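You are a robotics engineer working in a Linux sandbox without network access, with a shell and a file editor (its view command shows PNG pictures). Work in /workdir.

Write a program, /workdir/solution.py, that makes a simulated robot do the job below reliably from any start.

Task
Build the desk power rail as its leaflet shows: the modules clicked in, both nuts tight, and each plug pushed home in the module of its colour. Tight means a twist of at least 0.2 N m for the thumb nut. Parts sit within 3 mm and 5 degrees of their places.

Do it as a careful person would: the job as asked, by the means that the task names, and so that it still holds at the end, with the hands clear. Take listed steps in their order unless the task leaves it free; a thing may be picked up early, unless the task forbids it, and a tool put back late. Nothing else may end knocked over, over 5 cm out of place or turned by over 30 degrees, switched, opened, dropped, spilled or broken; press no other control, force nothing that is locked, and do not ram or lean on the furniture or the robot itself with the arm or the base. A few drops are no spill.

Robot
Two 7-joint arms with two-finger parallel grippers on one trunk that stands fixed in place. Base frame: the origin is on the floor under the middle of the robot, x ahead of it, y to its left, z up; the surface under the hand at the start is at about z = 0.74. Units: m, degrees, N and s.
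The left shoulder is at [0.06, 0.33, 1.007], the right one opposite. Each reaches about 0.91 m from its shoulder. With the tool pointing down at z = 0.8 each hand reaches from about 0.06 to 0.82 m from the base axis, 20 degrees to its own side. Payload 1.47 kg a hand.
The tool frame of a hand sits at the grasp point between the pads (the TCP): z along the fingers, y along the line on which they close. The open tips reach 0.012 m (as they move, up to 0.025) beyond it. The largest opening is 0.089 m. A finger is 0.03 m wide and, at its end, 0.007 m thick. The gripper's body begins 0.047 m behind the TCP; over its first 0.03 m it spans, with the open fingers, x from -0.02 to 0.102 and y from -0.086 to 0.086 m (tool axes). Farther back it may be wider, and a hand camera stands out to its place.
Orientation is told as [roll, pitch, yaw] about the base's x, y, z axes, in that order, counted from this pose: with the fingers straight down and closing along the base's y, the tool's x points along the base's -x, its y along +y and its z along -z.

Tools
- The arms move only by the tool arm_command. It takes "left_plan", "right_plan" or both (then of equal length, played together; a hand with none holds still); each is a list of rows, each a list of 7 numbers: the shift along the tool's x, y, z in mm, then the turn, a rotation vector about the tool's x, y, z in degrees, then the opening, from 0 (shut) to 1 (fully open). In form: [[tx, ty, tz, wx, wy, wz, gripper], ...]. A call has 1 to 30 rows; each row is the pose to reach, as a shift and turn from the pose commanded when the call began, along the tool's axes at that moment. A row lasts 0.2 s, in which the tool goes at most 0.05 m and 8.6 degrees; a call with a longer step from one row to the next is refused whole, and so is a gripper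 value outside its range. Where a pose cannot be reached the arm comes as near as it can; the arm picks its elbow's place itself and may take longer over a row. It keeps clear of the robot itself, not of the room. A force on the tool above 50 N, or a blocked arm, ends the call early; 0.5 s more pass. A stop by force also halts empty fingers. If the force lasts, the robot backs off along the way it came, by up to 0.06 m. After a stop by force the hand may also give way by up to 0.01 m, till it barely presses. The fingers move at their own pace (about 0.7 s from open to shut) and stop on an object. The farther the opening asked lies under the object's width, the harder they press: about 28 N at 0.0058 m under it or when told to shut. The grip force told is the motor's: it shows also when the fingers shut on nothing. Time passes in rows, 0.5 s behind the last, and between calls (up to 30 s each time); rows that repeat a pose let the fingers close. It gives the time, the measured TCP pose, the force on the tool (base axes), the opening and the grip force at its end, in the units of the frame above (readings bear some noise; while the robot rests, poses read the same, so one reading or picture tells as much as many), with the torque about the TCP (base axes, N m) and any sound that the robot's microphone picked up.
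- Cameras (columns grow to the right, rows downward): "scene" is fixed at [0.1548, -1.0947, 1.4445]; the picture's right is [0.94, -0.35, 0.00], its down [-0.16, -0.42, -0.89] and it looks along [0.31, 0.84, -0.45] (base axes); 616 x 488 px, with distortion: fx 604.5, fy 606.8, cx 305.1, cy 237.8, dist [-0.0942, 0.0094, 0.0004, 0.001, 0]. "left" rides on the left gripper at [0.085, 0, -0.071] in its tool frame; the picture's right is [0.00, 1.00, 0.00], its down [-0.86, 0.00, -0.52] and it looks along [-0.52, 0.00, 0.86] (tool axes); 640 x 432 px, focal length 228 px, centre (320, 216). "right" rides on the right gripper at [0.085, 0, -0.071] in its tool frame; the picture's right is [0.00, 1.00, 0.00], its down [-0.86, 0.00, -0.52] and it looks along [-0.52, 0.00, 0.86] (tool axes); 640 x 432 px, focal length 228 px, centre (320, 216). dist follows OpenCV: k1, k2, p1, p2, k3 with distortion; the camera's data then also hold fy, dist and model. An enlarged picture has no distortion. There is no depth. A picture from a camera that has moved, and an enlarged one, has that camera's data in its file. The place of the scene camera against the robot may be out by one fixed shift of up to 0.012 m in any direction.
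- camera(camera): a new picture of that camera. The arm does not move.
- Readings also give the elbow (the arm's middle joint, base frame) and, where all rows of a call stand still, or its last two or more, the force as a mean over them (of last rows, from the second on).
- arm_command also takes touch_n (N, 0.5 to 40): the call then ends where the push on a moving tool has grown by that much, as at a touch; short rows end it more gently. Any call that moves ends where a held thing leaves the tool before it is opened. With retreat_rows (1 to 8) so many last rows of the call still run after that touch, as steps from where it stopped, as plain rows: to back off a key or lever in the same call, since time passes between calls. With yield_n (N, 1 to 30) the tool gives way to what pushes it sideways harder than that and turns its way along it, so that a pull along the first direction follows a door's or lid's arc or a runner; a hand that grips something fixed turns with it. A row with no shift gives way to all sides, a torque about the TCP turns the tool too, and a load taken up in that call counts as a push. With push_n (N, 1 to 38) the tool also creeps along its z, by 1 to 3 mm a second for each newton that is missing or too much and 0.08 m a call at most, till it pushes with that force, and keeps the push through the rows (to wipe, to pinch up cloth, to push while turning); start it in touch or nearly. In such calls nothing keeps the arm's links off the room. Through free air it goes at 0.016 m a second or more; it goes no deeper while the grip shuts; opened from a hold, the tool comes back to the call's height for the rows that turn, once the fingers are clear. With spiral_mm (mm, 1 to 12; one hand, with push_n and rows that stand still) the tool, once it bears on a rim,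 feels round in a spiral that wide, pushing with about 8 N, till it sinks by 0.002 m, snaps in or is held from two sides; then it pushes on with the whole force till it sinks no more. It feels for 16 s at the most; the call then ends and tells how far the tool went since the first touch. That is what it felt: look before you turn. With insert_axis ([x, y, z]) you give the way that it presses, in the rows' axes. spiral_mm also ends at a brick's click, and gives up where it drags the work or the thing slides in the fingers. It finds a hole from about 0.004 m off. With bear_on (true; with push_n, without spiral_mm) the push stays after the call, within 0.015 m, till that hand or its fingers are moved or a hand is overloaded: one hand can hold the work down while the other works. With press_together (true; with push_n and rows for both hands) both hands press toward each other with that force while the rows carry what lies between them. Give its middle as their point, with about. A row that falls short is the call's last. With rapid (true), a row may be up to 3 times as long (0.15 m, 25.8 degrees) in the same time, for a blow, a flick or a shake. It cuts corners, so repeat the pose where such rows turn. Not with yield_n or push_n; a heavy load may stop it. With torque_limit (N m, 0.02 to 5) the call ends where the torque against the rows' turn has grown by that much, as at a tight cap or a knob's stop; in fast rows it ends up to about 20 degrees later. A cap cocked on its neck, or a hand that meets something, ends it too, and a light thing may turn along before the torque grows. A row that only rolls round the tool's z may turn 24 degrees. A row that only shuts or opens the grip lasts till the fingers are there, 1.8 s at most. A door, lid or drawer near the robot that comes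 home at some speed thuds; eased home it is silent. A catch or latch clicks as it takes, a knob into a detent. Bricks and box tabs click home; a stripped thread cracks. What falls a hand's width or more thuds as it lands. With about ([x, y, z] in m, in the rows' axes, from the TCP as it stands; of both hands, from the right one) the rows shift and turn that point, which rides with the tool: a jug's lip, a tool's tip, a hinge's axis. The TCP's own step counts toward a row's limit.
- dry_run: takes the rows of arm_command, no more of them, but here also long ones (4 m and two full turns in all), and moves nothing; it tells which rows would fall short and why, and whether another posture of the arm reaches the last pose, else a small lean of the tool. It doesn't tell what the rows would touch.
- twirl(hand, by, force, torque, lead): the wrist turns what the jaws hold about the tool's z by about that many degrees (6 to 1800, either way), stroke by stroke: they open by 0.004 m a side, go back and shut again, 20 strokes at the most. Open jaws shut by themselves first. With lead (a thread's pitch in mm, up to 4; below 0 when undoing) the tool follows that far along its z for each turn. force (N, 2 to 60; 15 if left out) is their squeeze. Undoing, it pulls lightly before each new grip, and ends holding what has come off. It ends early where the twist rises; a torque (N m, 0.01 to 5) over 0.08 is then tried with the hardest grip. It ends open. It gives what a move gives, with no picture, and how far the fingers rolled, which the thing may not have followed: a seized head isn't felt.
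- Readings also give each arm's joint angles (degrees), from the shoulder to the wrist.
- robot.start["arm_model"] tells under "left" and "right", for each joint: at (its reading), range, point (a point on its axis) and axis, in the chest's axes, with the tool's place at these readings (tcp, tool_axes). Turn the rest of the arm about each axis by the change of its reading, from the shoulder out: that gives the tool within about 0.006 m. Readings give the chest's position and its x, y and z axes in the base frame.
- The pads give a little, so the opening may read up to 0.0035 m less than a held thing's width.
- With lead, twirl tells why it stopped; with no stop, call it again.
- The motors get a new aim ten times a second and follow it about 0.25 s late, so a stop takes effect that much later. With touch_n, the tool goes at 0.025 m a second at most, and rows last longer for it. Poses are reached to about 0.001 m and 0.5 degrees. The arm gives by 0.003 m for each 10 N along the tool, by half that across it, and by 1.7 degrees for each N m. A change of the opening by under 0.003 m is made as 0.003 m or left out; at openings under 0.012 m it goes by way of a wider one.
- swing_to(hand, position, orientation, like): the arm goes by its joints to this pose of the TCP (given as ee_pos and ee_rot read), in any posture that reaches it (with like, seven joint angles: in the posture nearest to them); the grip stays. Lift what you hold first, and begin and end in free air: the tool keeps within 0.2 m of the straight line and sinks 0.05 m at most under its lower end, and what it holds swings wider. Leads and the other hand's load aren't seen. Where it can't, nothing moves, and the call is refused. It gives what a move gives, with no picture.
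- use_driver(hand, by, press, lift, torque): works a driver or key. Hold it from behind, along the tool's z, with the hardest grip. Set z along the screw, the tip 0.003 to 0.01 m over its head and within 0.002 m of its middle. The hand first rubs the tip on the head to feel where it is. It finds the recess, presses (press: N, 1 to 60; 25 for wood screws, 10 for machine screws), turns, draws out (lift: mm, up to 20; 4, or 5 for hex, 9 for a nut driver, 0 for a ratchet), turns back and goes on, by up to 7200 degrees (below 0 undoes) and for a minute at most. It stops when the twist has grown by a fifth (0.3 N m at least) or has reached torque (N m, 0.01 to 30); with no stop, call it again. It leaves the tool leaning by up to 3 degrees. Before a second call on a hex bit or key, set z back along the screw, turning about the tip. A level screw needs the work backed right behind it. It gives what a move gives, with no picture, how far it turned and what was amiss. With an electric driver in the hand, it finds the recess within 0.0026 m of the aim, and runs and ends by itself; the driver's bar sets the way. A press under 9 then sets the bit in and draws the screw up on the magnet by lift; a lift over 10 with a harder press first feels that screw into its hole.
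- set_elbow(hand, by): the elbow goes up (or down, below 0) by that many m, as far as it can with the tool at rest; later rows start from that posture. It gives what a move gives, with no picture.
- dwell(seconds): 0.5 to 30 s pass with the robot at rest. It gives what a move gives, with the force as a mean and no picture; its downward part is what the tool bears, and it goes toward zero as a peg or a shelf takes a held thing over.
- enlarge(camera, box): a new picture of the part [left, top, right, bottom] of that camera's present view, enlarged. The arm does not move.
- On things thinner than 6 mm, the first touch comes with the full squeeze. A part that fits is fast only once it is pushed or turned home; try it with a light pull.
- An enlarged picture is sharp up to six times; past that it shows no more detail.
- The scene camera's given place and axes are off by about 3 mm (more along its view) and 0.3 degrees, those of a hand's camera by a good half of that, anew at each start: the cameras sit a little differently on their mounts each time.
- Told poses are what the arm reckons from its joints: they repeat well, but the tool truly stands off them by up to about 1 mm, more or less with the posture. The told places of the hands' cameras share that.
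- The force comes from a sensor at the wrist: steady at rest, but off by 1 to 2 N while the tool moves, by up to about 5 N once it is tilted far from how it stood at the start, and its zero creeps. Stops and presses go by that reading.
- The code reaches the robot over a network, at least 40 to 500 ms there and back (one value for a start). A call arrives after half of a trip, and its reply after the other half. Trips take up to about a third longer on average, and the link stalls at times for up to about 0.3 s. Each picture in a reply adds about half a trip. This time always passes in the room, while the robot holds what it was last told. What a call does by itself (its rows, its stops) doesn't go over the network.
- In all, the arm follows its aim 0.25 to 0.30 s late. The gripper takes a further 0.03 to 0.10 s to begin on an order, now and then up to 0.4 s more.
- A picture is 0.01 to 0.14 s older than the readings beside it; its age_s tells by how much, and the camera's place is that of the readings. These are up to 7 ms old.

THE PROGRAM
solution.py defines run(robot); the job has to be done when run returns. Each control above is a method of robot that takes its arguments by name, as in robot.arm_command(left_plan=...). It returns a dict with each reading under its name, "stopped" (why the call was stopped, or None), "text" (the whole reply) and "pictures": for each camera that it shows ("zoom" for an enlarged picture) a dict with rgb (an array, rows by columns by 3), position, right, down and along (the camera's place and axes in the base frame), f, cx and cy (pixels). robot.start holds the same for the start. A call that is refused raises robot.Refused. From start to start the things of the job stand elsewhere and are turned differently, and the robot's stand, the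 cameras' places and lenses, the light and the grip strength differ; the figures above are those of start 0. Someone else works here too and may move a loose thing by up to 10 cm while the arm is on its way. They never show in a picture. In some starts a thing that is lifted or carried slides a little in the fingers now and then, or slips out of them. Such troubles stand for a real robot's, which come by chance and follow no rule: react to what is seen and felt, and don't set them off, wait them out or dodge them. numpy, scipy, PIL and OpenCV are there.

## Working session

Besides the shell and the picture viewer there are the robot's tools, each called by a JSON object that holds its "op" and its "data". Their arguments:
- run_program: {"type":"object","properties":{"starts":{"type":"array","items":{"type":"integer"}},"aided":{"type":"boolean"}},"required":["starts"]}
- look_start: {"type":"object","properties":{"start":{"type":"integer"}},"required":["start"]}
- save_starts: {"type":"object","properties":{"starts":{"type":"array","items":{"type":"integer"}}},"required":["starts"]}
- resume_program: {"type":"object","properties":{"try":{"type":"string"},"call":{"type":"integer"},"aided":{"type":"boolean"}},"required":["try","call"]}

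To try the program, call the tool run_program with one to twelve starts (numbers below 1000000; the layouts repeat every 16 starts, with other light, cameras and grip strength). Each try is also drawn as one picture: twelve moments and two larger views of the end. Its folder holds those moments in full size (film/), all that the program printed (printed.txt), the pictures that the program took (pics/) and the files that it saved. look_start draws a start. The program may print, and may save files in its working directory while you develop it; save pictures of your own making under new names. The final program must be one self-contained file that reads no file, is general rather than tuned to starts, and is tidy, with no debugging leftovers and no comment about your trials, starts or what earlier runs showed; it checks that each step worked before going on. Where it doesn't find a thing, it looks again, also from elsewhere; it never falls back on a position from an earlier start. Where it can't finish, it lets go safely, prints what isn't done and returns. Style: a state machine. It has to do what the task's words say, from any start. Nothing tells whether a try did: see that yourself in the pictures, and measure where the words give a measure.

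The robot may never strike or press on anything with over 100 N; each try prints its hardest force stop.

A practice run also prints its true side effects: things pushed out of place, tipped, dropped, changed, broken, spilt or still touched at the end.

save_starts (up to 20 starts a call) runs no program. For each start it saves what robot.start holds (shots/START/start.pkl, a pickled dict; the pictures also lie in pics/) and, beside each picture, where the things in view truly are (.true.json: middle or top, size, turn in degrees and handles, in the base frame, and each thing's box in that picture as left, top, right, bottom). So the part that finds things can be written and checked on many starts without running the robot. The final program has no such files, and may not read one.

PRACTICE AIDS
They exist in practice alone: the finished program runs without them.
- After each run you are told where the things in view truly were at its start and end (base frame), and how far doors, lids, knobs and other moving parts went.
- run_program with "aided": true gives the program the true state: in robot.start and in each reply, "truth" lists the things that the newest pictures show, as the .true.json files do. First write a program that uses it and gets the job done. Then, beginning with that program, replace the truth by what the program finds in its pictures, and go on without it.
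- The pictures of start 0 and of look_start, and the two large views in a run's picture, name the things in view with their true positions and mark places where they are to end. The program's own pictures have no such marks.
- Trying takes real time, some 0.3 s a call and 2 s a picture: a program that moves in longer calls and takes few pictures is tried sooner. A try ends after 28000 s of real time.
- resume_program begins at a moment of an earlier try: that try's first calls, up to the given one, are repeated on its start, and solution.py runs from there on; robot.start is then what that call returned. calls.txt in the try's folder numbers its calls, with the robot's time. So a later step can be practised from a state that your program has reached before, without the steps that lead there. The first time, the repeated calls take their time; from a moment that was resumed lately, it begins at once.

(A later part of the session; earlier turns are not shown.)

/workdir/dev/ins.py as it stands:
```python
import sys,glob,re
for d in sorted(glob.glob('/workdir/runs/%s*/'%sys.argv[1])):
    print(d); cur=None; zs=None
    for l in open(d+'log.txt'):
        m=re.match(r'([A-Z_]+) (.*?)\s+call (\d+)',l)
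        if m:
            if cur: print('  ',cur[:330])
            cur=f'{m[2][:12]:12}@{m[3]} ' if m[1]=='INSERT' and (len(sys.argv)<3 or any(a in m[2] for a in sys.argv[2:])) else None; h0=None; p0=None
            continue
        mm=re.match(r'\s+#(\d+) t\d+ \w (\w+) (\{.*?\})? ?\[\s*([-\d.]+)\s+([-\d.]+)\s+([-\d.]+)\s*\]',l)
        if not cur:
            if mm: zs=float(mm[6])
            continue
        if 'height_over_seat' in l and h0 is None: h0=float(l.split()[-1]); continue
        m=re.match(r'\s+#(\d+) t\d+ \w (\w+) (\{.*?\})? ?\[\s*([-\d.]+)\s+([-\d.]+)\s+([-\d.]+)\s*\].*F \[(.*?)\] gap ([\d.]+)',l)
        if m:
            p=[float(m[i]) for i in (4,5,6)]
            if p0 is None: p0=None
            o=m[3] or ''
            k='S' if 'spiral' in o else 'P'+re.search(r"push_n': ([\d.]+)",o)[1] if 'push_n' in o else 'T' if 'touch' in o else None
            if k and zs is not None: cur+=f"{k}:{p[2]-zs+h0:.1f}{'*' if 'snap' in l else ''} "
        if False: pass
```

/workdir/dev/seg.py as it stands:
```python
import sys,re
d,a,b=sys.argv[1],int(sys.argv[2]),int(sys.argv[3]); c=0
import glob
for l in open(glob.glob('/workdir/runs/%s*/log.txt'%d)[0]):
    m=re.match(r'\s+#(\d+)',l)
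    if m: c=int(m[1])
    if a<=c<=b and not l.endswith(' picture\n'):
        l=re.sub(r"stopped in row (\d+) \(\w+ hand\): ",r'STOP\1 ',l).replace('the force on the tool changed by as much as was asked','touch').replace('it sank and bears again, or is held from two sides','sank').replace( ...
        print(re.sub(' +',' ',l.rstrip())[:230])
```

```bash
cd /workdir && cat src/c_arm.py && cat dev/build.py && cat dev/lib.py && cat dev/x_drop.py
```

```text
# ---------------------------------------------------------- arms and cameras

FULL_GAP = 88.8 * MM
ROW_SHIFT, ROW_TURN = 40 * MM, 8.0
GIVE_PER_NEWTON, SPREAD_PER_NEWTON = 0.65 * MM, 0.25 * MM
NOMINAL_MOUNT = pose([0.085, 0, -0.071], np.array([Y, -unit([0.8563, 0, 0.5165]), unit([-0.5165, 0, 0.8563])]).T)


class Setback(Exception):
    """A step did not work out; the state machine looks again and retries."""


class Dropped(Setback):
    """The part has left the fingers."""


class OutOfReach(Setback):
    """The arm fell short of a pose."""


class Picture:
    """A pinhole picture with the pose of its camera and of the hand that took it."""

    def __init__(self, shot, camera, tool, gap, balance=(0.0, 0.0)):
        self.rgb, self.balance = shot["rgb"], np.asarray(balance)
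        self.f, self.centre = shot["f"], np.array([shot["cx"], shot["cy"]])
        self.camera, self.tool, self.gap, self.fingers = camera, tool, gap, finger_shape(gap)
        self.size = np.array(self.rgb.shape[1::-1])
        self.field = EdgeField(self)

    @property
    def eye(self):
        return self.camera[:3, 3]

    def project(self, points):
        local = (np.asarray(points) - self.eye) @ self.camera[:3, :3]
        return self.centre + self.f * local[..., :2] / np.maximum(local[..., 2:], 1e-3) - 0.5

    def rays(self, pixels):
        flat = (np.asarray(pixels) + 0.5 - self.centre) / self.f
        return np.concatenate([flat, np.ones_like(flat[..., :1])], axis=-1) @ self.camera[:3, :3].T

    def at_height(self, pixels, z):
        rays = self.rays(pixels)
        return self.eye + rays * (z - self.eye[2]) / rays[..., 2:]


class Link:
    """The robot's calls, keeping the newest readings and whether a snap has been heard."""

    def __init__(self, robot):
        self.robot, self.readings, self.snapped = robot, robot.start, False

    def __call__(self, name, **arguments):
        try:
            reply = getattr(self.robot, name)(**arguments)
        except self.robot.Refused as refusal:
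            raise Setback(f"{name} was refused: {refusal}") from refusal
        if "left_ee_pos" in reply:
            self.readings = reply
        self.snapped |= any(line.startswith("heard") and "snap" in line for line in reply["text"].splitlines())
        return reply


class Arm:
    """One arm with its gripper and camera."""

    def __init__(self, link, side):
        self.link, self.side = link, side
        self.sign = 1 if side == "left" else -1
        start = link.readings
        chest = pose(start["chest position"], np.array(start["chest axes"]).T)
        self.chain = Kinematics(start["arm_model"][side], chest)
        self.aim, self.opening = self.tool, FULL_GAP
        self.holding, self.arrivals, self.zero = False, 0, np.zeros(3)
        self.home = pose([0.36, self.sign * 0.42, 1.0], hand_down(180))
        self.mount, self.told_mounts, self.balance = NOMINAL_MOUNT, [], np.zeros(2)

    def read(self, name):
        return self.link.readings[f"{self.side}_{name}"]

    @property
    def tool(self):
        R = Rotation.from_euler("xyz", self.read("ee_rot"), degrees=True).as_matrix()
        return pose(self.read("ee_pos"), R @ FINGERS_DOWN)

    @property
    def joints(self):
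        return np.radians(self.read("joint angles"))

    @property
    def gap(self):
        return self.read("finger_gap")

    @property
    def force(self):
        return np.array(self.read("contact_force")) - self.zero

    @property
    def awry(self):
        """Whether the arm has drifted far from its elbow-up posture."""
        q, slack = self.chain.solve([self.aim])
        return slack[0] > 0 and np.degrees(np.abs(q[0] - self.joints))[[2, 4]].max() > 60

    def play(self, poses, **options):
        """Run through the poses, a row each; tells whether a touch or a search ended the call."""
        while poses:
            start, local = self.aim, [inverse(self.aim) @ T for T in poses[:30]]
            wide = [i for i, T in enumerate(local) if i and np.linalg.norm(rotvec(T[:3, :3])) > 165]
            rows = [[*map(float, T[:3, 3] / MM), *map(float, rotvec(T[:3, :3])), float(self.opening / FULL_GAP)]
                    for T in local[:min(wide, default=30)]]
            reply = self.link("arm_command", **{f"{self.side}_plan": rows}, **options)
            self.aim, poses, stop = poses[len(rows) - 1], poses[len(rows):], reply["stopped"] or ""
            short = "out of reach" in reply["text"]
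            if "on the row's line" in stop:
                way = unit((self.aim - start)[:3, 3])
                self.aim = shifted(self.aim, way * (way @ (self.tool - self.aim)[:3, 3]))
            elif stop or short:
                self.aim, self.arrivals = self.tool, 0
            if "left the tool" in stop and self.holding:
                raise Dropped("the part slipped from the fingers")
            if stop and not options and "left the tool" not in stop or "passed its limit" in stop:
                raise Setback(stop)
            if short:
                raise OutOfReach("a pose was out of reach")
            if stop:
                return True
        return False

    def path(self, goal, start=None, step=ROW_SHIFT, wind=0):
        """Rows on a straight line that start and end gently; `wind` adds whole turns."""
        start = self.aim if start is None else start
        tilts = [align(-Z, T[:3, 2]) for T in (start, goal)]
        yaw = rotvec(tilts[1].T @ goal[:3, :3] @ start[:3, :3].T @ tilts[0])[2] + 360 * wind
        leans = [rotvec(t) for t in tilts]
        shift = goal[:3, 3] - start[:3, 3]
        way, sweep = np.linalg.norm(shift) + 1e-9, abs(yaw) + np.linalg.norm(leans[1] - leans[0]) + 1e-9
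        length = max(way / step, sweep / ROW_TURN, 1e-6)
        ease = min(1.0, length * min(3 * MM / way, 1.5 / sweep))
        marks = [0.0]
        while marks[-1] < length - 1e-9:
            left = length - marks[-1]
            marks.append(marks[-1] + (left if left < 1.7 * ease and len(marks) > 1 else
                                      min(1.0, ease + 1.5 * marks[-1], max(ease, 0.55 * left), left)))
        poses = []
        for s in 1 - np.array(marks[-2::-1]) / length:
            lean = Rotation.from_rotvec(leans[0] + s * (leans[1] - leans[0]), degrees=True).as_matrix()
            poses.append(pose(start[:3, 3] + s * shift, lean @ turn(Z, s * yaw) @ tilts[0].T @ start[:3, :3]))
        return poses

    def arrive(self, poses):
        """Play a path through free air; what the readings show of a drift of the aim is averaged in."""
        for _ in range(3):
            self.play(poses)
            shift, twist = apart(self.tool, poses[-1])
            astray = shift > 2 * MM or twist > 1.2
            self.arrivals = 1 if astray else self.arrivals + 1
            self.aim = blend(self.aim, self.tool, max(1 / self.arrivals, 0.15))
            if not astray:
                break
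            poses = self.path(poses[-1])
        self.zero = self.zero + self.force

    def line(self, goal):
        self.arrive(self.path(goal))

    def withdraw(self, shift):
        """Move off by a shift, or by as much of it as is in reach."""
        with contextlib.suppress(OutOfReach):
            self.line(shifted(self.aim, shift))

    def feel(self, shift, force=4):
        """Shift the tool slowly until it touches something; tells whether it did."""
        return self.play(self.path(shifted(self.aim, shift), step=5 * MM), touch_n=force)

    def bear(self, rows, force):
        """Press straight down with this force, while going through rows that may lead to the side."""
        self.play(rows, push_n=force, insert_axis=(self.aim[:3, :3].T @ -Z).tolist())
        depth = self.tool[2, 3] - self.force[2] * GIVE_PER_NEWTON
        self.aim, self.arrivals = pose([*self.aim[:2, 3], depth], self.aim[:3, :3]), 0

    def sidestep(self, shift):
        return [shifted(self.aim, share * shift) for share in (0.4, 0.7, 0.9, 1, 1)]

    def push(self, force, aside=0.0):
        """Press down, making up for the arm's outward give under load and easing off what presses sideways."""
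        load = self.force * (self.force[2] > 1)
        inward = unit((self.chain.shoulder - self.aim[:3, 3]) * [1, 1, 0])
        shift = inward * SPREAD_PER_NEWTON * (force - load[2]) + load * [1, 1, 0] * 0.3 * MM
        self.bear(self.sidestep(shift + aside), force)

    def rub(self, radius):
        """Press down lightly and go round in a spiral, out to this radius (mm) and back to the middle."""
        radii = radius * MM * (1 - np.abs(np.linspace(-1, 1, round(10 * radius))))
        self.bear([shifted(self.aim, r * turn(Z, 45 * k) @ X) for k, r in enumerate([*radii[1:], 0])], 8)

    def unload(self):
        """Take back the arm's wind-up after a push."""
        self.bear(self.sidestep((self.tool - self.aim)[:3, 3] * [1, 1, 0]), 2)

    def set_opening(self, gap):
        gap = float(np.clip(gap, 0, FULL_GAP))
        if abs(gap - self.opening) > 1 * MM:
            self.opening = gap
            self.play([self.aim])

    def follows(self, poses):
        """The least slack of the joints along these poses, from the present posture."""
        q, least = self.joints[None], []
        for T in poses[::-3][::-1]:
            q, miss = self.chain.converge(T[None], q, 4, settle=0.02)
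            least.append(self.chain.slack(q)[0] if miss[0] < 2 * MM else -90.0)
        return min(least[len(least) // 4:])

    def swing(self, goal):
        q, _ = self.chain.solve([goal])
        euler = Rotation.from_matrix(goal[:3, :3] @ FINGERS_DOWN).as_euler("xyz", degrees=True)
        reply = self.link("swing_to", hand=self.side, position=goal[:3, 3].tolist(),
                          orientation=euler.tolist(), like=np.degrees(q[0]).tolist())
        self.aim = self.tool if reply["stopped"] else goal

    def twirl(self, degrees, **options):
        """Turn a nut stroke by stroke; tells whether the twist rose to the torque asked for."""
        reply = self.link("twirl", hand=self.side, by=degrees, **options)
        self.aim, self.opening, self.arrivals = self.tool, self.gap, 0
        return "rose to the torque" in reply["text"]

    def wrap(self, shot):
        axes = np.array([shot["right"], shot["down"], shot["along"]]).T
        told = pose(shot["position"], Rotation.from_matrix(axes).as_matrix())
        self.told_mounts.append(inverse(self.tool) @ told)
        mounts = np.array(self.told_mounts)
        mean = pose(mounts[:, :3, 3].mean(axis=0), Rotation.from_matrix(mounts[:, :3, :3]).mean().as_matrix())
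        tool = told @ inverse(mean)
        return Picture(shot, tool @ self.mount, tool, self.gap, self.balance)

    def picture(self, pixel=(320, 216), zoom=1.0):
        """A picture, enlarged round a pixel of the full view."""
        if zoom <= 1:
            return self.wrap(self.link("camera", camera=self.side)["pictures"][self.side])
        half = np.array([320, 216]) / zoom
        middle = np.clip(pixel, half, np.array([640, 432]) - half)
        box = [*map(float, middle - half), *map(float, middle + half)]
        return self.wrap(self.link("enlarge", camera=self.side, box=box)["pictures"]["zoom"])

    def close_up(self, point, span):
        """A picture that shows about `span` metres from top to bottom round the point."""
        local = apply(inverse(self.tool @ self.mount), point)
        zoom = np.clip(432 * local[2] / (228 * span), 1.0, 6.0)
        return self.picture(np.array([320, 216]) + 228 * local[:2] / local[2], zoom)

    def calibrate(self):
        """Find how the camera sits on the hand, from the edges of the open finger tips."""
        pictures = [self.picture((column, 300), 4) for column in (210, 430)]
        for picture in pictures:
            picture.camera = NOMINAL_MOUNT
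        starts = [pose(NOMINAL_MOUNT[:3, 2] * k * MM) for k in (-3, 0, 3)]
        score, T = max((fit(FINGER_TIPS, T, pictures, WIDE + FINE, (5, 5, 5, 0.15, 0.15, 0.15))[::-1] for T in starts), key=first)
        if score > 0.3:
            self.mount = inverse(T) @ NOMINAL_MOUNT
        return score > 0.3
import glob,sys,pickle,base64
src=''.join(open(f).read() for f in sorted(glob.glob('/workdir/src/[a-j]_*.py')))
if 'final' not in sys.argv:
    w=open('/workdir/dev/wrap.py').read()
    for a in sys.argv[1:]:
        if a.endswith('.pkl'):
            s=pickle.load(open(a,'rb')); n=int(a.split('start')[1].split('/')[0])%16
            st=pickle.load(open(f'/workdir/shots/{n}/start.pkl','rb')); st={k:v for k,v in st.items() if k not in('pictures','truth')}
            w=w.replace('RESUME = None','RESUME = %r'%base64.b64encode(pickle.dumps((s,st))).decode()); print('resume at call',s['calls'],s['state'])
        elif a.endswith('.py'): w+=open(a).read()
    src+=w
open('/workdir/solution.py','w').write(src)
compile(src,'solution.py','exec')
import pickle,time,glob,sys,os
for f in sorted(glob.glob('/workdir/src/[a-i]_*.py')): exec(compile(open(f).read(),f,'exec'))
np.set_printoptions(precision=4,suppress=True,linewidth=200)
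def load(fn):
    d=pickle.load(open(fn if fn.endswith('.pkl') else fn+'.pkl','rb'))
    if 'png' in d: d['rgb']=cv2.imdecode(np.frombuffer(d['png'],np.uint8),1)[:,:,::-1].copy()
    if 'camera' not in d:
        d['camera']=pose(d['position'],Rotation.from_matrix(np.array([d['right'],d['down'],d['along']]).T).as_matrix()); d['tool']=d['camera']@inverse(NOMINAL_MOUNT); d['gap']=FULL_GAP
    p=Picture(d,d['camera'],d['tool'],d['gap']); p.extra=d.get('extra'); p.name=fn
    return p
def sheet(out,ims,cols=3,scale=1.0,gain=1.0,labels=None):
    o=[]
    for i,im in enumerate(ims):
        im=np.clip(im[:,:,::-1]*gain,0,255).astype('uint8')
        if scale!=1: im=cv2.resize(im,None,fx=scale,fy=scale,interpolation=cv2.INTER_AREA if scale<1 else cv2.INTER_CUBIC)
        im=np.ascontiguousarray(im)
        if labels: cv2.putText(im,str(labels[i]),(4,14),0,0.45,(0,255,255),1)
        o.append(im)
    H=max(i.shape[0] for i in o);W=max(i.shape[1] for i in o)
    o=[cv2.copyMakeBorder(i,0,H-i.shape[0],0,W-i.shape[1],0) for i in o]
    while len(o)%cols: o.append(np.zeros_like(o[0]))
    cv2.imwrite('/workdir/view/'+out+'.png',np.vstack([np.hstack(o[i:i+cols]) for i in range(0,len(o),cols)]))
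def overlay(pic,items,up=1,gain=1.0,screens=no_screens):
    im=np.clip(pic.rgb*gain,0,255).astype('uint8')
    if up!=1: im=cv2.resize(im,None,fx=up,fy=up,interpolation=cv2.INTER_CUBIC)
    for shape,T in items:
        l=visible_edges(shape,T,pic,screens)
        if not len(l): continue
        m,s,w,ln=measure(l,T,pic,0.6*MM)
        for uv,mm,ss in zip(pic.project(apply(T,l[:,:3])),m,s):
            ok=ss*np.exp(-(mm/0.36/MM)**2)
            cv2.circle(im,tuple(np.round(((uv+0.5)*up-0.5)*16).astype(int)),20,(0,255,255) if ok>0.3 else (255,0,255),-1,cv2.LINE_AA,4)
    return im
def all_lines(shape,eye):
    h=shape.hides; shape.hides=lambda e,p,g=0: np.zeros(len(p),bool)
    l=shape.edges(eye); shape.hides=h
    return l
def bundle(make,par,free,inst,reaches=(1.2,0.8,0.6,0.5,0.5,0.4,0.4),screens=no_screens,verbose=True,psig=3.0):
    """inst: list of dict(pics,T,leeway,prior)"""
    par=dict(par); par0=dict(par)
    for reach in np.array(reaches)*MM:
        sh=make(**par); pert=[make(**{**par,k:par[k]+1e-4}) for k in free]
        H=np.eye(len(free))/psig**2; g=np.array([par0[k]-par[k] for k in free])/psig**2; back=[]; sc=[]
        for I in inst:
            T=I['T']; Js=[];Ms=[];Ws=[];F=[]
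            for p in I['pics']:
                eye=apply(inverse(T),p.eye); L=all_lines(sh,eye)
                P=apply(T,L[:,:3]); uv=p.project(P)
                keep=~sh.hides(eye,L[:,:3])&((uv>4)&(uv<p.size-5)).all(1)
                for s,S,m in screens(p): keep&=~s.hides(apply(inverse(S),p.eye),apply(inverse(S),P),m)
                if keep.sum()<3: continue
                miss,st,ways,ln=measure(L[keep],T,p,reach)
                D=[]
                for q in pert:
                    L2=all_lines(q,eye)
                    D.append((((L2[keep,:3]-L[keep,:3])@T[:3,:3].T)*ways).sum(1)/1e-4 if len(L2)==len(L) else np.zeros(keep.sum()))
                lev=(L[keep,:3]-sh.middle)@T[:3,:3].T
                Js.append(np.column_stack([ways,np.cross(lev,ways)]+D)); Ms.append(miss); Ws.append(ln*st/(1+(miss/(0.5*reach))**2)**2/(1.5*reach)**2)
                F.append((st*np.exp(-(miss/0.36/MM)**2)@ln/ln.sum()))
            J=np.vstack(Js);M=np.concatenate(Ms);W=np.concatenate(Ws); I['score']=np.mean(F)
            A=(J.T*W)@J; b=(J.T*W)@M
            lw=np.array(I.get('leeway',[20]*3+[40]*3))*np.repeat([MM,np.pi/180],3); S=I.get('prior',T)
            drift=np.concatenate([apply(S,sh.middle)-apply(T,sh.middle),np.radians(rotvec(S[:3,:3]@T[:3,:3].T))])
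            A[:6,:6]+=np.diag(1/lw**2); b[:6]+=drift/lw**2
            Ai=np.linalg.inv(A[:6,:6]); H+=A[6:,6:]-A[6:,:6]@Ai@A[:6,6:]; g+=b[6:]-A[6:,:6]@Ai@b[:6]; back.append((Ai,A[:6,6:],b[:6]))
        d=np.linalg.solve(H,g)
        for k,x in zip(free,d): par[k]+=x
        for I,(Ai,B,b) in zip(inst,back):
            step=Ai@(b-B@d); T=I['T']; R=Rotation.from_rotvec(step[3:]).as_matrix()@T[:3,:3]
            I['T']=pose(apply(T,sh.middle)+step[:3]-R@sh.middle,R)
    if verbose: print({k:(round(float(par[k]),2),round(float(s),2)) for k,s in zip(free,np.sqrt(np.diag(np.linalg.inv(H))))},'score %.2f'%np.mean([I['score'] for I in inst]))
    return par
RUNS=sorted(glob.glob('/workdir/runs/00[67]_*/'))
def finger_marks(px=15,pz=11,bx=16.3,bt=6.4,cz=10.6,py=0,g=44.4):
    m=[]
    for s in (-1,1):
        P=lambda x,y,z: np.array([x,s*(g+y),z])*MM
        m+=[stroke(P(bx,bt,-2),P(bx,bt,8),0.5*MM),stroke(P(15.3,2.8,cz),P(15.3,5.4,cz),0.15*MM),
            stroke(P(-11,py,pz),P(11,py,pz),1.0*MM),stroke(P(-px,py,-8),P(-px,py,7),0.8*MM)]
    return Shape([box(1,1,(-60,-59))],marks=m,bare=True)
_mounts={}
def mount_of(d,h):
    if (d,h) not in _mounts:
        pics=[load(d+f'fing_{h}_{k}') for k in 'ab']
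        for p in pics: p.camera=NOMINAL_MOUNT
        T,s=max((fit(finger_marks(),pose(NOMINAL_MOUNT[:3,2]*k*MM),pics,WIDE+FINE,leeway=[5,5,5,.15,.15,.15]) for k in (-3,0,3)),key=lambda x:x[1])
        _mounts[d,h]=(inverse(T)@NOMINAL_MOUNT,T,s,pics)
    return _mounts[d,h]
def cload(f):
    p=load(f); h='left' if 'left' in os.path.basename(f) else 'right'
    p.camera=p.tool@mount_of(os.path.dirname(f)+'/',h)[0]; p.hand=h
    return p
def truth_of(d):
    return pickle.load(open(d+'truth.pkl','rb'))
def rail_truth(d):
    c=[t for t in truth_of(d) if t['name']=='red charger'][0]['centre']
    return pose([c[0]-0.18,c[1]-0.3,0.758],turn(Z,-90))
def ortho(p,T,xr,yr,z,res=0.25,grid=10):
    xs=np.arange(xr[0],xr[1],res); ys=np.arange(yr[1],yr[0],-res)
    G=np.stack(list(np.meshgrid(xs,ys))+[np.full((len(ys),len(xs)),z)],-1)*MM
    im=cv2.remap(p.rgb,p.project(apply(T,G)).astype(np.float32),None,cv2.INTER_CUBIC)
    if grid:
        for x in range(int(np.ceil(xr[0]/grid))*grid,int(xr[1]),grid):
            u=int(round((x-xr[0])/res)); cv2.line(im,(u,0),(u,8),(0,255,255)); cv2.putText(im,str(x),(u-10,20),0,0.35,(0,255,255))
        for y in range(int(np.ceil(yr[0]/grid))*grid,int(yr[1]),grid):
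            v=int(round((yr[1]-y)/res)); cv2.line(im,(0,v),(8,v),(0,255,255)); cv2.putText(im,str(y),(10,v+4),0,0.35,(0,255,255))
    return im
def tri(obs):
    A=np.zeros((3,3));b=np.zeros(3)
    for p,uv in obs:
        r=unit(p.rays(np.array(uv,float))); P=np.eye(3)-np.outer(r,r); A+=P; b+=P@p.eye
    x=np.linalg.solve(A,b)
    return x,[np.round(p.project(x)-uv,1) for p,uv in obs]
def board_points():
    g=lambda xr,yr: [[x,y,0] for x in np.arange(*xr,8) for y in np.arange(*yr,8)]
    return np.array(g((-380,380),(-70,-42))+g((-380,380),(42,64))+g((-100,380),(130,235))+g((-380,-215),(-42,140))+g((215,380),(-42,140)))*MM
_bal={}
def bload(f):
    p=cload(f); d=os.path.dirname(f)+'/'
    if (d,p.hand) not in _bal:
        c=np.vstack([sample(cload(g),apply(rail_truth(d),board_points())) for g in glob.glob(d+f'survey_{p.hand}*')])
        _bal[d,p.hand]=np.median(tones(c,0)[1],0)-BOARD_TINT
    p.balance=_bal[d,p.hand]
    return p
def part_named(n):
    return [p for p in leaflet_parts() if p.name.endswith(n)][0]
def levels_at(T,place):
    l=apply(inverse(T),place)[:2]; out=np.max(np.maximum(BOARD.bounds[0,:2]-l,l-BOARD.bounds[1,:2]))
    return [0.758+z*MM for z,ok in ((TABLE,out>-0.035),(0,out<0.02)) if ok]
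_load=load
def load(fn):
    p=_load(fn); d=pickle.load(open(fn if fn.endswith('.pkl') else fn+'.pkl','rb'))
    if 'balance' in d: p.balance=np.array(d['balance'])
    return p
def snap(f):
    s=pickle.load(open(f,'rb')); b=Bench(); b.rail=s['rail']
    for p,d in zip(b.parts,s['parts']): vars(p).update(d)
    return s,b
def pics_after(d,call,upto):
    return [f for f in sorted(glob.glob(d+'p*.pkl')) if call<int(f[-8:-4])<=upto]
def states(d):
    out=[]
    for l in open(d+'log.txt'):
        import re
        m=re.match(r'([A-Z_]+) (.*?)\s+call (\d+)',l)
        if m: out.append((m[1],m[2],int(m[3])))
    return [(a,b,c,(out[i+1][2] if i+1<len(out) else 99999)) for i,(a,b,c) in enumerate(out)]
def true_near(p,part,place):
    key=part.name.replace('first ','').replace('second ','')
    c=[t for t in p.extra or [] if key in t['name']]
    return min(c,key=lambda t:np.linalg.norm(t['centre']-place)) if c else None
def true_rail(p,b):
    """rail origin from the truth of seated modules and plugs in the holder"""
    est=[]
    for q in b.parts:
        if q.kind=='module' and q.placed: off=q.seat[:3,3]
        elif q.kind=='plug' and not q.placed: off=np.array([q.stand,HOLDER_Y,0])*MM
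        else: continue
        off=turn(Z,-90)@off; t=true_near(p,q,b.rail[:3,3]+off)
        if t is not None and np.linalg.norm((t['centre']-off-b.rail[:3,3])[:2])<0.006 and t['tilt']<4: est.append((t['centre']-off)[:2])
    return pose([*np.mean(est,0),0.758],turn(Z,-90)) if est else None

# practice of the recovery: let chosen parts fall once on their way
_al = Job.align
def _align(self):
    if 'drops' not in _S:
        _S['rng'] = rng = np.random.default_rng(int(abs(self.link.robot.start['left_ee_pos'][1]) * 1e4))
        _S['drops'] = set(rng.choice(['red charger', 'usb stick', 'network tester', 'video stick'], 2, replace=False)) | ({'fascia'} if rng.random() < 0.55 else set())
        say('  drops', _S['drops'])
    if self.part.name in _S['drops']:
        _S['drops'].discard(self.part.name); arm = self.arm
        rows = self.planner.route(arm, shifted(self.move.goal @ self.move.hold, (FITTINGS[self.part.kind].entry + 16) * MM * Z), self.move)
        arm.play(rows[:1 + int(_S['rng'].random() * len(rows))])
        arm.holding = False; arm.set_opening(self.move.width + 10 * MM); arm.play([arm.aim] * 2); arm.set_opening(self.move.width - SQUEEZE); arm.holding = True
        say('  !!SETBACK ALIGN', self.part.name, 'INJECTED DROP')
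        raise Dropped('injected')
    return _al(self)
Job.align = _align
```

```bash
cd /workdir && cat dev/t52.py dev/t31.py dev/brief.sh dev/ed.py; ls runs/020_start48 | tail -40; tail -60 runs/020_start48/log.txt | cut -c1-220
```

```text
# map of places that have a viewpoint
exec(open('/workdir/dev/lib.py').read())
class R: start=pickle.load(open('/workdir/shots/14/start.pkl','rb'))
link=Link(R); arms=[Arm(link,s) for s in HANDS]; b=Bench(); b.rail=pose([0.53,0.015,0.758],turn(Z,-90)); P=Planner(b,arms)
for x in np.arange(0.27,0.9,0.06)[int(sys.argv[1])::2]:
    o=''; t0=time.time()
    b.rail[0,3]=0.53 if x<0.7 else 0.63
    for y in np.arange(-0.63,0.7,0.09):
        try: a,t=P.viewpoints(np.array([x,y,0.755])); o+=a.side[0]
        except Setback: o+='.'
    print('%.2f'%x,o,'%.1f'%((time.time()-t0)/len(o)))
# recognition regression on the LOCATE pictures of aided runs: t31.py PATTERN [k/n] [odd] [prior]
exec(open('/workdir/dev/lib.py').read())
k,n=map(int,sys.argv[2].split('/')); res=[]; i=0
for d in sorted(glob.glob('/workdir/runs/%s_*/'%sys.argv[1])):
    for st,name,a,e in states(d):
        if st!='LOCATE' or not os.path.exists(d+'s%04d_LOCATE.pkl'%a): continue
        s,b=snap(d+'s%04d_LOCATE.pkl'%a); part=b.parts[s['part']]
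        fs=pics_after(d,a,e)
        if part.kind=='fascia' or len(fs)<2 or part.pose is None: continue
        pics=[load(f) for f in fs]; t=true_near(pics[0],part,part.middle)
        if t is None or np.linalg.norm(t['centre']-part.middle)>0.02 or t['centre'][2]>0.8: continue
        odd=min(abs(t['tilt']-x) for x in (0,90,180))>4
        if 'odd' in sys.argv and not odd: continue
        i+=1
        if i%n!=k: continue
        t0=time.time(); place=part.middle
        if 'prior' not in sys.argv: part.pose=None
        sc,T=b.examine(part,place,pics)
        er=(apply(T,part.shape.middle)-t['centre'])/MM; tilt=angle(T[:3,2],Z)
        dt=abs(tilt-t['tilt']) if part.kind!='block' else min(abs(tilt-t['tilt']),abs(180-tilt-t['tilt']))
        bad=np.linalg.norm(er)>4 or dt>6
        res.append((sc,bad,time.time()-t0,odd))
        if bad or sc<0.33 or odd: print('BAD' if bad else 'ok ',d[14:-1],a,part.name,'score %.2f'%sc,er.round(1),'tilt %.0f/%d'%(tilt,t['tilt']),'%.1fs'%res[-1][2],flush=True)
r=np.array(res); print(len(r),'bad',r[:,1].sum(),'odd',r[:,3].sum(),'score pct',np.percentile(r[:,0],[0,5,25,50,75]).round(2),'time',r[:,2].mean().round(1),r[:,2].max().round(1))
python3 /workdir/dev/seg.py $1 $2 $3 | grep -v "^ #" | grep -v "sight_rail\|^CHOOSE\|^PLAN\|^PICK\|^RECOVER\|^ located" | cut -c1-150 | sed -E 's/(video stick|usb stick|network tester|red charger) //; s/ t[0-9]+ real .*//; s/ goal \[([^]]*)\].*/ to [\1]/; s/height_over_seat/h/g; s/shift\(tool\) //g; s/pose_under_hand/puh/; s/ call / /' | awk '/^(LOCATE|VERIFY|SURVEY)/{print ""} {printf "%s |", $0}'; echo
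def sub(fn,a,b,n=1):
    fn='/workdir/'+fn; s=open(fn).read(); assert a in s,(fn,a); open(fn,'w').write(s.replace(a,b,n))
def between(fn,a,b,new):
    fn='/workdir/'+fn; s=open(fn).read(); i=s.index(a); j=s.index(b,i+1); open(fn,'w').write(s[:i]+new+s[j:])
s0850_CHOOSE.pkl
s0850_LOCATE.pkl
s0854_PICK.pkl
s0854_PLAN.pkl
s0864_RECOVER.pkl
s0865_SURVEY.pkl
s0884_CHOOSE.pkl
s0884_LOCATE.pkl
s0890_PICK.pkl
s0890_PLAN.pkl
s0896_ALIGN.pkl
s0902_INSERT.pkl
s0912_VERIFY.pkl
s0917_PRESS.pkl
s0929_VERIFY.pkl
s0934_PRESS.pkl
s0946_VERIFY.pkl
s0951_CHOOSE.pkl
s0951_LOCATE.pkl
s0955_PICK.pkl
s0955_PLAN.pkl
s0961_ALIGN.pkl
s0966_INSERT.pkl
s0975_VERIFY.pkl
s0981_CHOOSE.pkl
s0981_LOCATE.pkl
s0987_PICK.pkl
s0987_PLAN.pkl
s0997_RECOVER.pkl
s0998_SURVEY.pkl
s1016_CHOOSE.pkl
s1016_LOCATE.pkl
s1021_PICK.pkl
s1021_PLAN.pkl
s1027_ALIGN.pkl
s1033_INSERT.pkl
s1043_VERIFY.pkl
s1048_CHOOSE.pkl
s1048_FINISH.pkl
solution.py
    #1015 t2408 r arm9  [ 591.4 -353.2 1010.9] [-0.1, 14.9, 89.9] F [-1.2, -0.7, 0.8] gap 88.8 J [-2, 11, 6, 97, -17, 74, 99] 
    #1016 picture
  examine video stick 0.61 [640.2  87.4 784.9] tilt 1
  survey [('video stic', [640, 87, 785])]
CHOOSE video stick  call 1016 t2408 real 2902
LOCATE video stick  call 1016 t2408 real 2902
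    #1017 t2413 r arm17  [ 360.4 -420.  1000. ] [0.2, -0.1, 180.0] F [-0.9, -1.0, 0.5] gap 88.8 J [-2, -33, -12, 141, -7, 72, -10] 
    #1018 t2417 l arm14  [576.5 166.8 894.4] [-0.1, 15.0, -179.7] F [0.0, 1.3, 0.4] gap 88.8 J [49, 11, -31, 122, 1, 34, 19] 
    #1019 picture
    #1020 t2420 l arm9  [576.4   6.7 893.9] [-0.2, 15.0, -179.7] F [-0.1, 1.2, 0.5] gap 88.8 J [59, 25, -28, 104, 4, 42, 32] 
    #1021 picture
  examine video stick 0.55 [639.4  86.  781.3] tilt 0
  located [639.4  86.  781.3] tilt 0 head 90 False
PLAN video stick  call 1021 t2420 real 2910
  move video stick left final w26 lean 0>0 goal [528.5 -84.5 791.2] r[ -0.   -0.  -90.1]
PICK video stick  call 1021 t2420 real 2913
    #1022 t2428 l arm16  [639.4  82.6 846.3] [-0.1, -0.1, -90.2] F [0.0, 1.1, 0.2] gap 40.0 J [49, 44, -37, 82, 28, 63, 97] 
    #1023 picture
  pose_under_hand 0.78 moved [ 0.4  0.1 -0.1]
    #1024 t2430 l arm4  [639.4  82.7 826.4] [-0.2, -0.1, -90.3] F [0.1, 1.3, 0.3] gap 40.0 J [49, 45, -36, 83, 29, 61, 97] 
    #1025 t2432 l arm6 {'touch_n': 5} [639.5  82.9 801.6] [-0.1, -0.1, -90.3] F [0.0, 1.5, 0.3] gap 40.0 J [48, 47, -35, 84, 30, 58, 96] 
    #1026 t2433 l arm1  [640.   82.7 802.1] [-0.1, -0.2, -90.3] F [0.2, 1.2, 0.3] gap 25.9 J [48, 47, -35, 84, 30, 58, 96] 
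    #1027 t2435 l arm5  [640.   82.8 824.1] [-0.1, -0.2, -90.3] F [-0.1, 1.3, 0.4] gap 25.9 J [49, 46, -35, 83, 28, 60, 97] 
ALIGN video stick  call 1027 t2435 real 2923
    #1028 t2442 l arm29  [542.  -61.4 883.8] [0.1, -0.1, 111.2] F [0.1, 1.3, 0.0] gap 25.9 J [45, 34, -8, 84, 5, 63, -32] 
    #1029 t2444 l arm8  [528.6 -81.4 864.4] [0.1, -0.1, 90.1] F [0.0, 1.3, 0.3] gap 25.9 J [43, 36, -3, 84, 2, 60, -50] 
    #1030 picture
  held_pose 0.89 shift(tool) [ 0.4 -0.   0.8] r[ 0.  -0.1 -0. ]
  sight_rail 0.59 off [-1.2 -0.7 -0.2] r[-0.  -0.   0.2]
    #1031 t2446 l arm3  [527.6 -82.1 853.4] [0.1, -0.1, 90.1] F [0.1, 1.2, 0.1] gap 25.9 J [45, 36, -5, 85, 3, 59, -50] 
    #1032 picture
  held_pose 0.81 shift(tool) [-0.1  0.   0.1] r[-0. -0.  0.]
  sight_rail 0.55 off [-1.1 -1.1 -0.4] r[-0.  -0.   0.2]
    #1033 t2448 l arm2  [527.8 -81.9 849.3] [0.1, -0.1, 90.1] F [0.0, 1.1, 0.1] gap 25.9 J [45, 36, -5, 86, 3, 58, -50] 
INSERT video stick  call 1033 t2448 real 2941
  height_over_seat 21.1
    #1034 t2450 l arm5 {'touch_n': 5} [528.2 -81.6 834. ] [0.1, 0.1, 90.1] F [-0.4, 1.6, 0.6] gap 25.9 J [44, 38, -4, 86, 3, 56, -50] ['stopped in row 5 (left hand): the force on the tool changed by as much as was asked'
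  height_over_seat 5.8
    #1035 t2452 l arm5 {'push_n': 8} [527.9 -81.5 833.7] [-0.3, 0.3, 90.2] F [0.3, 3.0, 7.5] gap 25.9 J [45, 37, -4, 87, 3, 55, -50] 
    #1036 t2458 l arm30 {'push_n': 8} [528.  -81.5 833.1] [-0.4, 0.3, 90.2] F [0.7, 2.8, 7.5] gap 25.9 J [44, 37, -4, 87, 3, 55, -50] 
  height_over_seat 4.9
    #1037 t2460 l arm5 {'push_n': 6} [528.  -81.4 833.1] [-0.3, 0.4, 90.2] F [0.9, 1.7, 6.0] gap 25.9 J [44, 37, -4, 87, 3, 55, -50] 
    #1038 t2462 l arm5 {'push_n': 15} [527.8 -81.3 832.6] [-0.6, 0.7, 90.2] F [-0.6, 3.2, 15.0] gap 25.9 J [44, 37, -4, 88, 3, 54, -50] 
    #1039 t2464 l arm5 {'push_n': 22} [527.8 -80.9 830.8] [-0.9, 1.1, 90.1] F [-0.9, 2.8, 20.9] gap 25.9 J [44, 37, -4, 89, 3, 53, -50] 
    #1040 t2465 l arm5 {'push_n': 28} [527.3 -80.8 826.5] [-1.0, 1.2, 90.1] F [-0.2, 2.2, 23.1] gap 25.9 J [44, 37, -4, 89, 3, 52, -50] ['heard: snap']
    #1041 t2467 l arm5 {'push_n': 2} [528.  -81.4 826.3] [-0.2, 0.3, 90.2] F [1.4, 1.3, 3.0] gap 25.9 J [44, 38, -4, 87, 3, 55, -50] 
    #1042 t2468 l arm1  [527.6 -81.1 824.3] [-0.2, 0.3, 90.2] F [-0.1, 1.2, 0.4] gap 33.9 J [44, 38, -4, 88, 3, 54, -50] 
    #1043 t2470 l arm6  [527.4 -80.8 869.9] [-0.2, 0.3, 90.2] F [0.0, 1.2, 0.3] gap 33.9 J [44, 34, -3, 85, 2, 60, -50] 
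VERIFY video stick  call 1043 t2470 real 2985
    #1044 t2475 l arm19  [ 361.3  419.8 1000.7] [-0.2, -0.1, 179.7] F [0.0, 1.1, 0.2] gap 33.9 J [13, -36, -24, 140, -15, 74, -3] 
    #1045 t2478 r arm13  [ 465.7 -164.6  915.4] [0.1, 14.6, 179.9] F [-0.3, -1.0, 0.7] gap 88.8 J [8, -11, 16, 142, -5, 36, 28] 
    #1046 picture
    #1047 t2481 r arm9  [465.7  -4.9 915.8] [0.3, 14.9, 179.9] F [-0.5, -1.4, 0.4] gap 88.8 J [15, 7, 27, 122, -20, 43, 56] 
    #1048 picture
  sight_rail 0.49 off [ 0.5 -0.1 -0. ] r[-0.1  0.  -0.1]
  offset_from_seat [ 0.1  0.4 -0.1] r[ 0.4 -0.3  0.4]
CHOOSE video stick  call 1048 t2481 real 2993
FINISH video stick  call 1048 t2481 real 2993
    #1049 t2487 r arm16  [ 359.9 -420.2  999.6] [0.0, 0.2, -179.8] F [-1.0, -0.8, 0.4] gap 88.8 J [-3, -33, -11, 141, -6, 72, -11] 
END could not line the part up over its seat: injected []
```

```bash
cd /workdir && python3 dev/seg.py 020_start48 884 951 | cut -c1-170; python3 dev/ins.py 020 stick | cut -c1-200
```

```text
 examine usb stick 0.55 [706.6 278.1 782.4] tilt 90
 survey [('usb stick',[707,278,782]),('network te',[710,249,787]),('video stic',[709,194,794])]
CHOOSE usb stick call 884 t2144 real 2570
LOCATE usb stick call 884 t2144 real 2570
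 #885 t2149 r arm17 [ 358.5 -420.3 998.7] [-0.1,0.2,-179.9] F [-1.0,-0.8,0.5] gap 88.8 J [8,-35,-20,141,-12,72,-5]
 #886 t2150 r arm1 [ 360.6 -419.9 1000.1] [-0.1,0.2,180.0] F [-0.8,-0.7,0.8] gap 88.8 J [8,-35,-20,141,-12,73,-5]
 #887 t2154 l arm13 [643. 358. 892.2] [0.0,15.0,180.0] F [0.3,1.1,0.3] gap 88.8 J [30,20,-35,113,20,37,-17]
 #889 t2156 l arm9 [642.9 197.9 892.4] [0.0,15.1,179.9] F [0.6,0.7,0.3] gap 88.8 J [44,23,-32,109,14,37,5]
 examine usb stick 0.61 [706.8 267.5 782.1] tilt 90
 located [706.8 267.5 782.1] tilt 90 head -130 False
PLAN usb stick call 890 t2156 real 2579
 move usb stick left final w18 lean 60>30 goal [528.7 7.1 791.2] r[ -0. -0. -90.1]
PICK usb stick call 890 t2156 real 2579
 #891 t2162 l arm22 [706.6 291.5 851. ] [0.0,60.0,91.3] F [0.7,0.9,0.8] gap 32.0 J [-16,55,2,68,56,83,-124]
 pose_under_hand 0.56 moved [ 0.2 -0.2 0.1]
 #893 t2164 l arm4 [706.1 292. 830.8] [0.2,60.0,91.5] F [0.6,0.9,0.6] gap 32.0 J [-16,57,3,68,56,82,-126]
 #894 t2166 l arm6 {T: 5} [706.8 291.8 805.7] [0.1,60.0,91.5] F [0.6,0.9,0.7] gap 32.0 J [-16,60,3,67,56,81,-127]
 #895 t2168 l arm1 [706.8 291.9 805.7] [0.1,60.0,91.5] F [0.6,1.0,0.7] gap 17.9 J [-16,60,3,67,56,81,-127]
 #896 t2170 l arm5 [706.5 291.7 827.8] [0.2,60.0,91.6] F [0.5,1.0,0.5] gap 17.9 J [-16,57,3,68,56,82,-126]
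ALIGN usb stick call 896 t2170 real 2591
 #897 t2177 l arm30 [561. 77.2 887.9] [20.7,-29.3,-127.3] F [0.6,1.1,0.5] gap 17.9 J [24,18,-8,114,51,50,40]
 #898 t2180 l arm11 [529.5 30.2 861.2] [0.0,-30.0,-90.0] F [0.4,1.2,0.5] gap 17.9 J [33,18,-8,117,48,42,80]
 held_pose 0.60 shift(tool) [ 0. 0. -0.] r[-0. -0. 0.]
 sight_rail 0.71 off [-1. -0.5 -0.8] r[-0. 0.1 -0.2]
 #900 t2182 l arm3 [528.2 30.2 848.6] [0.0,-30.0,-90.1] F [0.5,1.2,0.4] gap 17.9 J [36,20,-11,117,50,41,77]
 held_pose 0.51 shift(tool) [0.2 0. 0. ] r[-0. 0. 0.]
 sight_rail 0.68 off [-0.7 -1.3 -1.1] r[ 0. -0. -0.1]
 #902 t2184 l arm2 [528.4 28.9 844.4] [0.0,-30.0,-90.1] F [0.4,1.0,0.5] gap 17.9 J [35,20,-10,117,51,41,77]
INSERT usb stick call 902 t2184 real 2607
 height_over_seat 21.1
 #903 t2186 l arm5 {T: 5} [528.5 28.8 823.7] [0.0,-30.2,-90.1] F [-0.4,1.6,3.8] gap 17.9 J [35,23,-9,117,53,39,74]
 height_over_seat 0.5
 #904 t2188 l arm5 {P: 8} [528.3 29.1 823.6] [0.3,-30.5,-90.3] F [0.3,0.9,7.5] gap 17.9 J [34,22,-9,117,54,39,73]
 #905 t2194 l arm30 {P: 8} [528.8 29.8 823.2] [0.3,-30.4,-90.2] F [0.8,1.5,7.3] gap 17.9 J [34,23,-9,117,54,39,73]
 height_over_seat 0.0
 #906 t2196 l arm5 {P: 6} [528.9 29.6 823.3] [0.3,-30.3,-90.2] F [-0.1,2.3,6.5] gap 17.9 J [34,23,-9,117,54,39,73]
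 #907 t2198 l arm5 {P: 15} [528.8 30.2 823. ] [0.5,-30.9,-90.3] F [0.3,1.1,14.0] gap 17.9 J [34,22,-9,118,55,38,72]
 #908 t2200 l arm5 {P: 22} [528.8 30.8 822.7] [1.0,-31.4,-90.6] F [0.0,0.3,20.8] gap 17.9 J [33,22,-8,118,56,38,71]
 #909 t2201 l arm5 {P: 28} [528.6 30.5 821. ] [1.4,-31.8,-90.7] F [0.7,0.5,26.2] gap 17.9 J [33,22,-8,118,57,38,70]
 #910 t2203 l arm5 {P: 2} [529. 29.8 821.4] [0.3,-30.3,-90.2] F [0.5,0.4,3.3] gap 17.9 J [34,23,-9,117,54,39,73]
 #911 t2204 l arm1 [528.9 30.3 820.1] [-0.2,-30.0,-90.0] F [0.1,1.1,0.4] gap 25.9 J [34,23,-9,117,53,39,74]
 #912 t2206 l arm6 [528.9 30.6 865. ] [-0.2,-29.9,-90.0] F [0.2,1.1,0.3] gap 25.9 J [35,18,-11,117,48,43,80]
VERIFY usb stick call 912 t2206 real 2653
 #913 t2211 l arm19 [464.9 87.2 908.5] [0.3,15.2,179.9] F [0.1,1.3,0.3] gap 25.9 J [42,-3,-9,135,-14,36,44]
 #914 t2212 l arm1 [464.8 87.1 908.5] [0.2,15.2,179.9] F [0.2,0.9,0.3] gap 88.8 J [42,-3,-8,135,-15,36,44]
 #916 t2215 l arm9 [465. -73.1 909.6] [0.0,15.0,180.0] F [0.1,0.8,0.2] gap 88.8 J [49,16,-1,110,-15,45,58]
 sight_rail 0.54 off [-0.9 -0. -1.5] r[-0. 0. -0.2]
 offset_from_seat [ 0. 0.9 -0.7] r[ 0.2 0.2 -0.1]
PRESS usb stick call 917 t2215 real 2661
 #918 t2220 l arm11 [529.4 7.4 856.4] [-0.2,0.0,179.9] F [0.1,1.0,0.3] gap 0.0 J [37,26,-3,102,1,53,34]
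 #919 t2222 l arm5 {T: 4} [529.4 6.9 853.1] [-0.2,0.0,179.9] F [0.1,1.0,0.8] gap 0.0 J [37,26,-3,102,1,52,34] ['STOP4 touch']
 #920 t2223 l arm5 {P: 6} [529.3 7.6 852.9] [0.0,0.3,179.9] F [1.1,0.6,5.6] gap 0.0 J [37,26,-3,102,1,52,34]
 #921 t2225 l arm5 {P: 6} [529.4 7.2 852.9] [0.0,0.3,179.9] F [-0.9,1.3,7.5] gap 0.0 J [37,26,-3,102,1,52,34]
 #922 t2227 l arm5 {P: 15} [529.2 7.3 852.7] [0.3,0.6,179.9] F [-0.2,1.0,14.7] gap 0.0 J [37,26,-3,103,1,51,34]
 #923 t2228 l arm5 {P: 22} [529.1 7.1 852.6] [0.6,0.9,179.9] F [-0.7,1.3,21.1] gap 0.0 J [37,25,-3,103,1,51,34]
 #924 t2230 l arm5 {P: 28} [529. 7.2 852.5] [0.8,1.2,179.9] F [-0.6,1.5,27.6] gap 0.0 J [37,25,-3,104,1,50,34]
 #925 t2232 l arm5 {P: 33} [529. 7.3 852.4] [0.9,1.4,179.9] F [-1.4,1.8,32.9] gap 0.0 J [37,25,-3,104,1,50,34]
 #926 t2234 l arm5 {P: 38} [528.8 7.2 852.4] [1.1,1.8,179.9] F [-0.5,2.4,37.4] gap 0.0 J [37,25,-3,104,1,49,34]
 #927 t2236 l arm5 {P: 38} [528.6 7.6 852.5] [1.2,1.9,180.0] F [0.3,1.8,38.2] gap 0.0 J [37,24,-3,105,1,49,34]
 #928 t2237 l arm5 {P: 2} [529.4 7.6 852.9] [0.0,0.2,179.9] F [0.9,0.4,3.4] gap 0.0 J [37,26,-2,102,1,52,34]
 #929 t2239 l arm6 [528.3 8. 895.9] [-0.2,0.1,179.9] F [0.1,1.0,0.0] gap 0.0 J [37,22,-2,99,1,58,34]
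VERIFY usb stick call 929 t2239 real 2707
 #930 t2242 l arm8 [464.3 87.2 909. ] [0.1,14.9,179.9] F [0.2,0.6,-0.2] gap 0.0 J [38,-3,-5,135,-14,37,44]
 #931 t2243 l arm1 [464.7 87.4 909.2] [0.1,14.9,179.9] F [0.2,0.8,0.1] gap 88.8 J [38,-3,-5,134,-14,37,44]
 #933 t2246 l arm9 [464.9 -73.4 909.1] [0.1,14.9,179.9] F [0.1,1.0,0.1] gap 88.3 J [46,16,3,110,-16,45,59]
 sight_rail 0.52 off [-0.4 -0.2 -1.5] r[-0. -0. -0.2]
 offset_from_seat [-0.1 0.9 -1. ] r[ 0.2 0.1 -0.1]
PRESS usb stick call 934 t2246 real 2713
 #935 t2251 l arm11 [528.7 6.9 856.8] [0.1,0.2,179.9] F [0.4,0.8,0.5] gap 0.0 J [32,25,3,102,-2,52,36]
 #936 t2252 l arm5 {T: 4} [529.3 6.6 853.4] [0.1,0.2,179.9] F [0.0,1.0,0.8] gap 0.0 J [32,26,3,102,-2,52,36] ['STOP4 touch']
 #937 t2254 l arm5 {P: 6} [528.8 6.8 853. ] [0.3,0.4,179.9] F [-0.4,1.1,5.9] gap 0.0 J [32,26,3,102,-2,52,36]
 #938 t2256 l arm5 {P: 6} [529. 7.1 853. ] [0.3,0.5,179.9] F [1.0,0.7,5.3] gap 0.0 J [32,26,3,103,-2,51,36]
 #939 t2258 l arm5 {P: 15} [528.9 6.7 852.8] [0.6,0.9,179.9] F [-0.8,1.5,14.6] gap 0.0 J [32,25,3,103,-2,51,36]
 #940 t2260 l arm5 {P: 22} [528.8 6.7 852.7] [0.9,1.2,179.9] F [-1.2,1.6,22.4] gap 0.0 J [32,25,3,104,-2,50,36]
 #941 t2261 l arm5 {P: 28} [528.6 6.9 852.6] [1.1,1.5,179.9] F [-1.2,1.6,28.5] gap 0.0 J [32,25,3,104,-2,49,35]
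 #942 t2263 l arm5 {P: 33} [528.5 6.9 852.5] [1.3,1.8,179.9] F [-0.7,1.9,33.1] gap 0.0 J [32,24,3,105,-2,49,36]
 #943 t2265 l arm5 {P: 38} [528.3 7.4 852.5] [1.5,2.1,179.9] F [0.3,1.7,38.1] gap 0.0 J [32,24,3,105,-2,48,36]
 #944 t2266 l arm5 {P: 38} [528.3 7.5 852.5] [1.5,2.1,179.9] F [-0.4,1.2,38.3] gap 0.0 J [32,24,3,105,-2,48,35]
 #945 t2268 l arm5 {P: 2} [528.8 7.1 853. ] [0.2,0.3,179.9] F [0.8,0.7,3.3] gap 0.0 J [32,26,3,102,-2,52,36]
 #946 t2270 l arm6 [528.7 7.6 895.6] [0.2,0.2,179.9] F [0.3,1.1,0.2] gap 0.0 J [32,22,3,100,-2,58,35]
VERIFY usb stick call 946 t2270 real 2755
 #947 t2273 l arm8 [464.4 87. 909.6] [0.0,15.0,180.0] F [0.3,1.0,0.5] gap 0.0 J [32,-3,1,135,-14,37,44]
 #948 t2274 l arm1 [464.5 86.8 909.5] [0.0,14.9,180.0] F [0.3,0.9,0.3] gap 88.8 J [32,-3,1,134,-14,37,44]
 #950 t2277 l arm9 [464.9 -73.6 909.5] [0.0,14.9,180.0] F [0.2,1.0,0.1] gap 88.8 J [41,16,8,110,-19,46,60]
 sight_rail 0.49 off [-0.1 0.2 -1.6] r[-0. 0. -0.1]
 offset_from_seat [-0. 0.7 -0.8] r[ 0.2 -0.1 -0.2]
CHOOSE usb stick call 951 t2277 real 2761
LOCATE network tester call 951 t2277 real 2761
/workdir/runs/020_start48/
   usb stick   @902 T:0.4 P8:0.3 P8:-0.1 P6:-0.0 P15:-0.3 P22:-0.6 P28:-2.3 P2:-1.9 
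   video stick @1033 T:5.8 P8:5.5 P8:4.9 P6:4.9 P15:4.4 P22:2.6 P28:-1.7* P2:-1.9 
/workdir/runs/020_start49/
   usb stick   @815 T:7.4 P8:5.7 P8:5.0 P6:5.0 P15:4.5 P22:-0.4* P2:-0.8 
   video stick @877 T:9.1 P8:9.0 P8:8.9 P8:6.9 P8:6.9 P8:6.7 P8:6.6 P8:6.6 P8:6.9 P8:6.6 P6:6.6 P15:6.5 P22:5.1 P28:0.5* P2:0.5 
/workdir/runs/020_start50/
   usb stick   @800 T:7.4 P8:6.2 P8:6.0 P6:5.9 P15:5.3 P22:0.7* P2:0.7 
   video stick @1071 T:6.9 P8:6.2 P8:5.5 P6:5.5 P15:4.4 P22:0.9 P28:-0.7* P2:-0.8 
/workdir/runs/020_start53/
/workdir/runs/020_start57/
   usb stick   @803 T:11.7 P8:7.0 P8:6.5 P8:4.8 P6:4.7 P15:1.3* P22:0.8 P2:0.9 
   video stick @868 T:5.5 P8:5.5 P8:5.0 P6:5.0 P15:4.8 P22:2.6 P28:-2.1* P2:-1.8 
/workdir/runs/020_start60/
/workdir/runs/020_start61/
```

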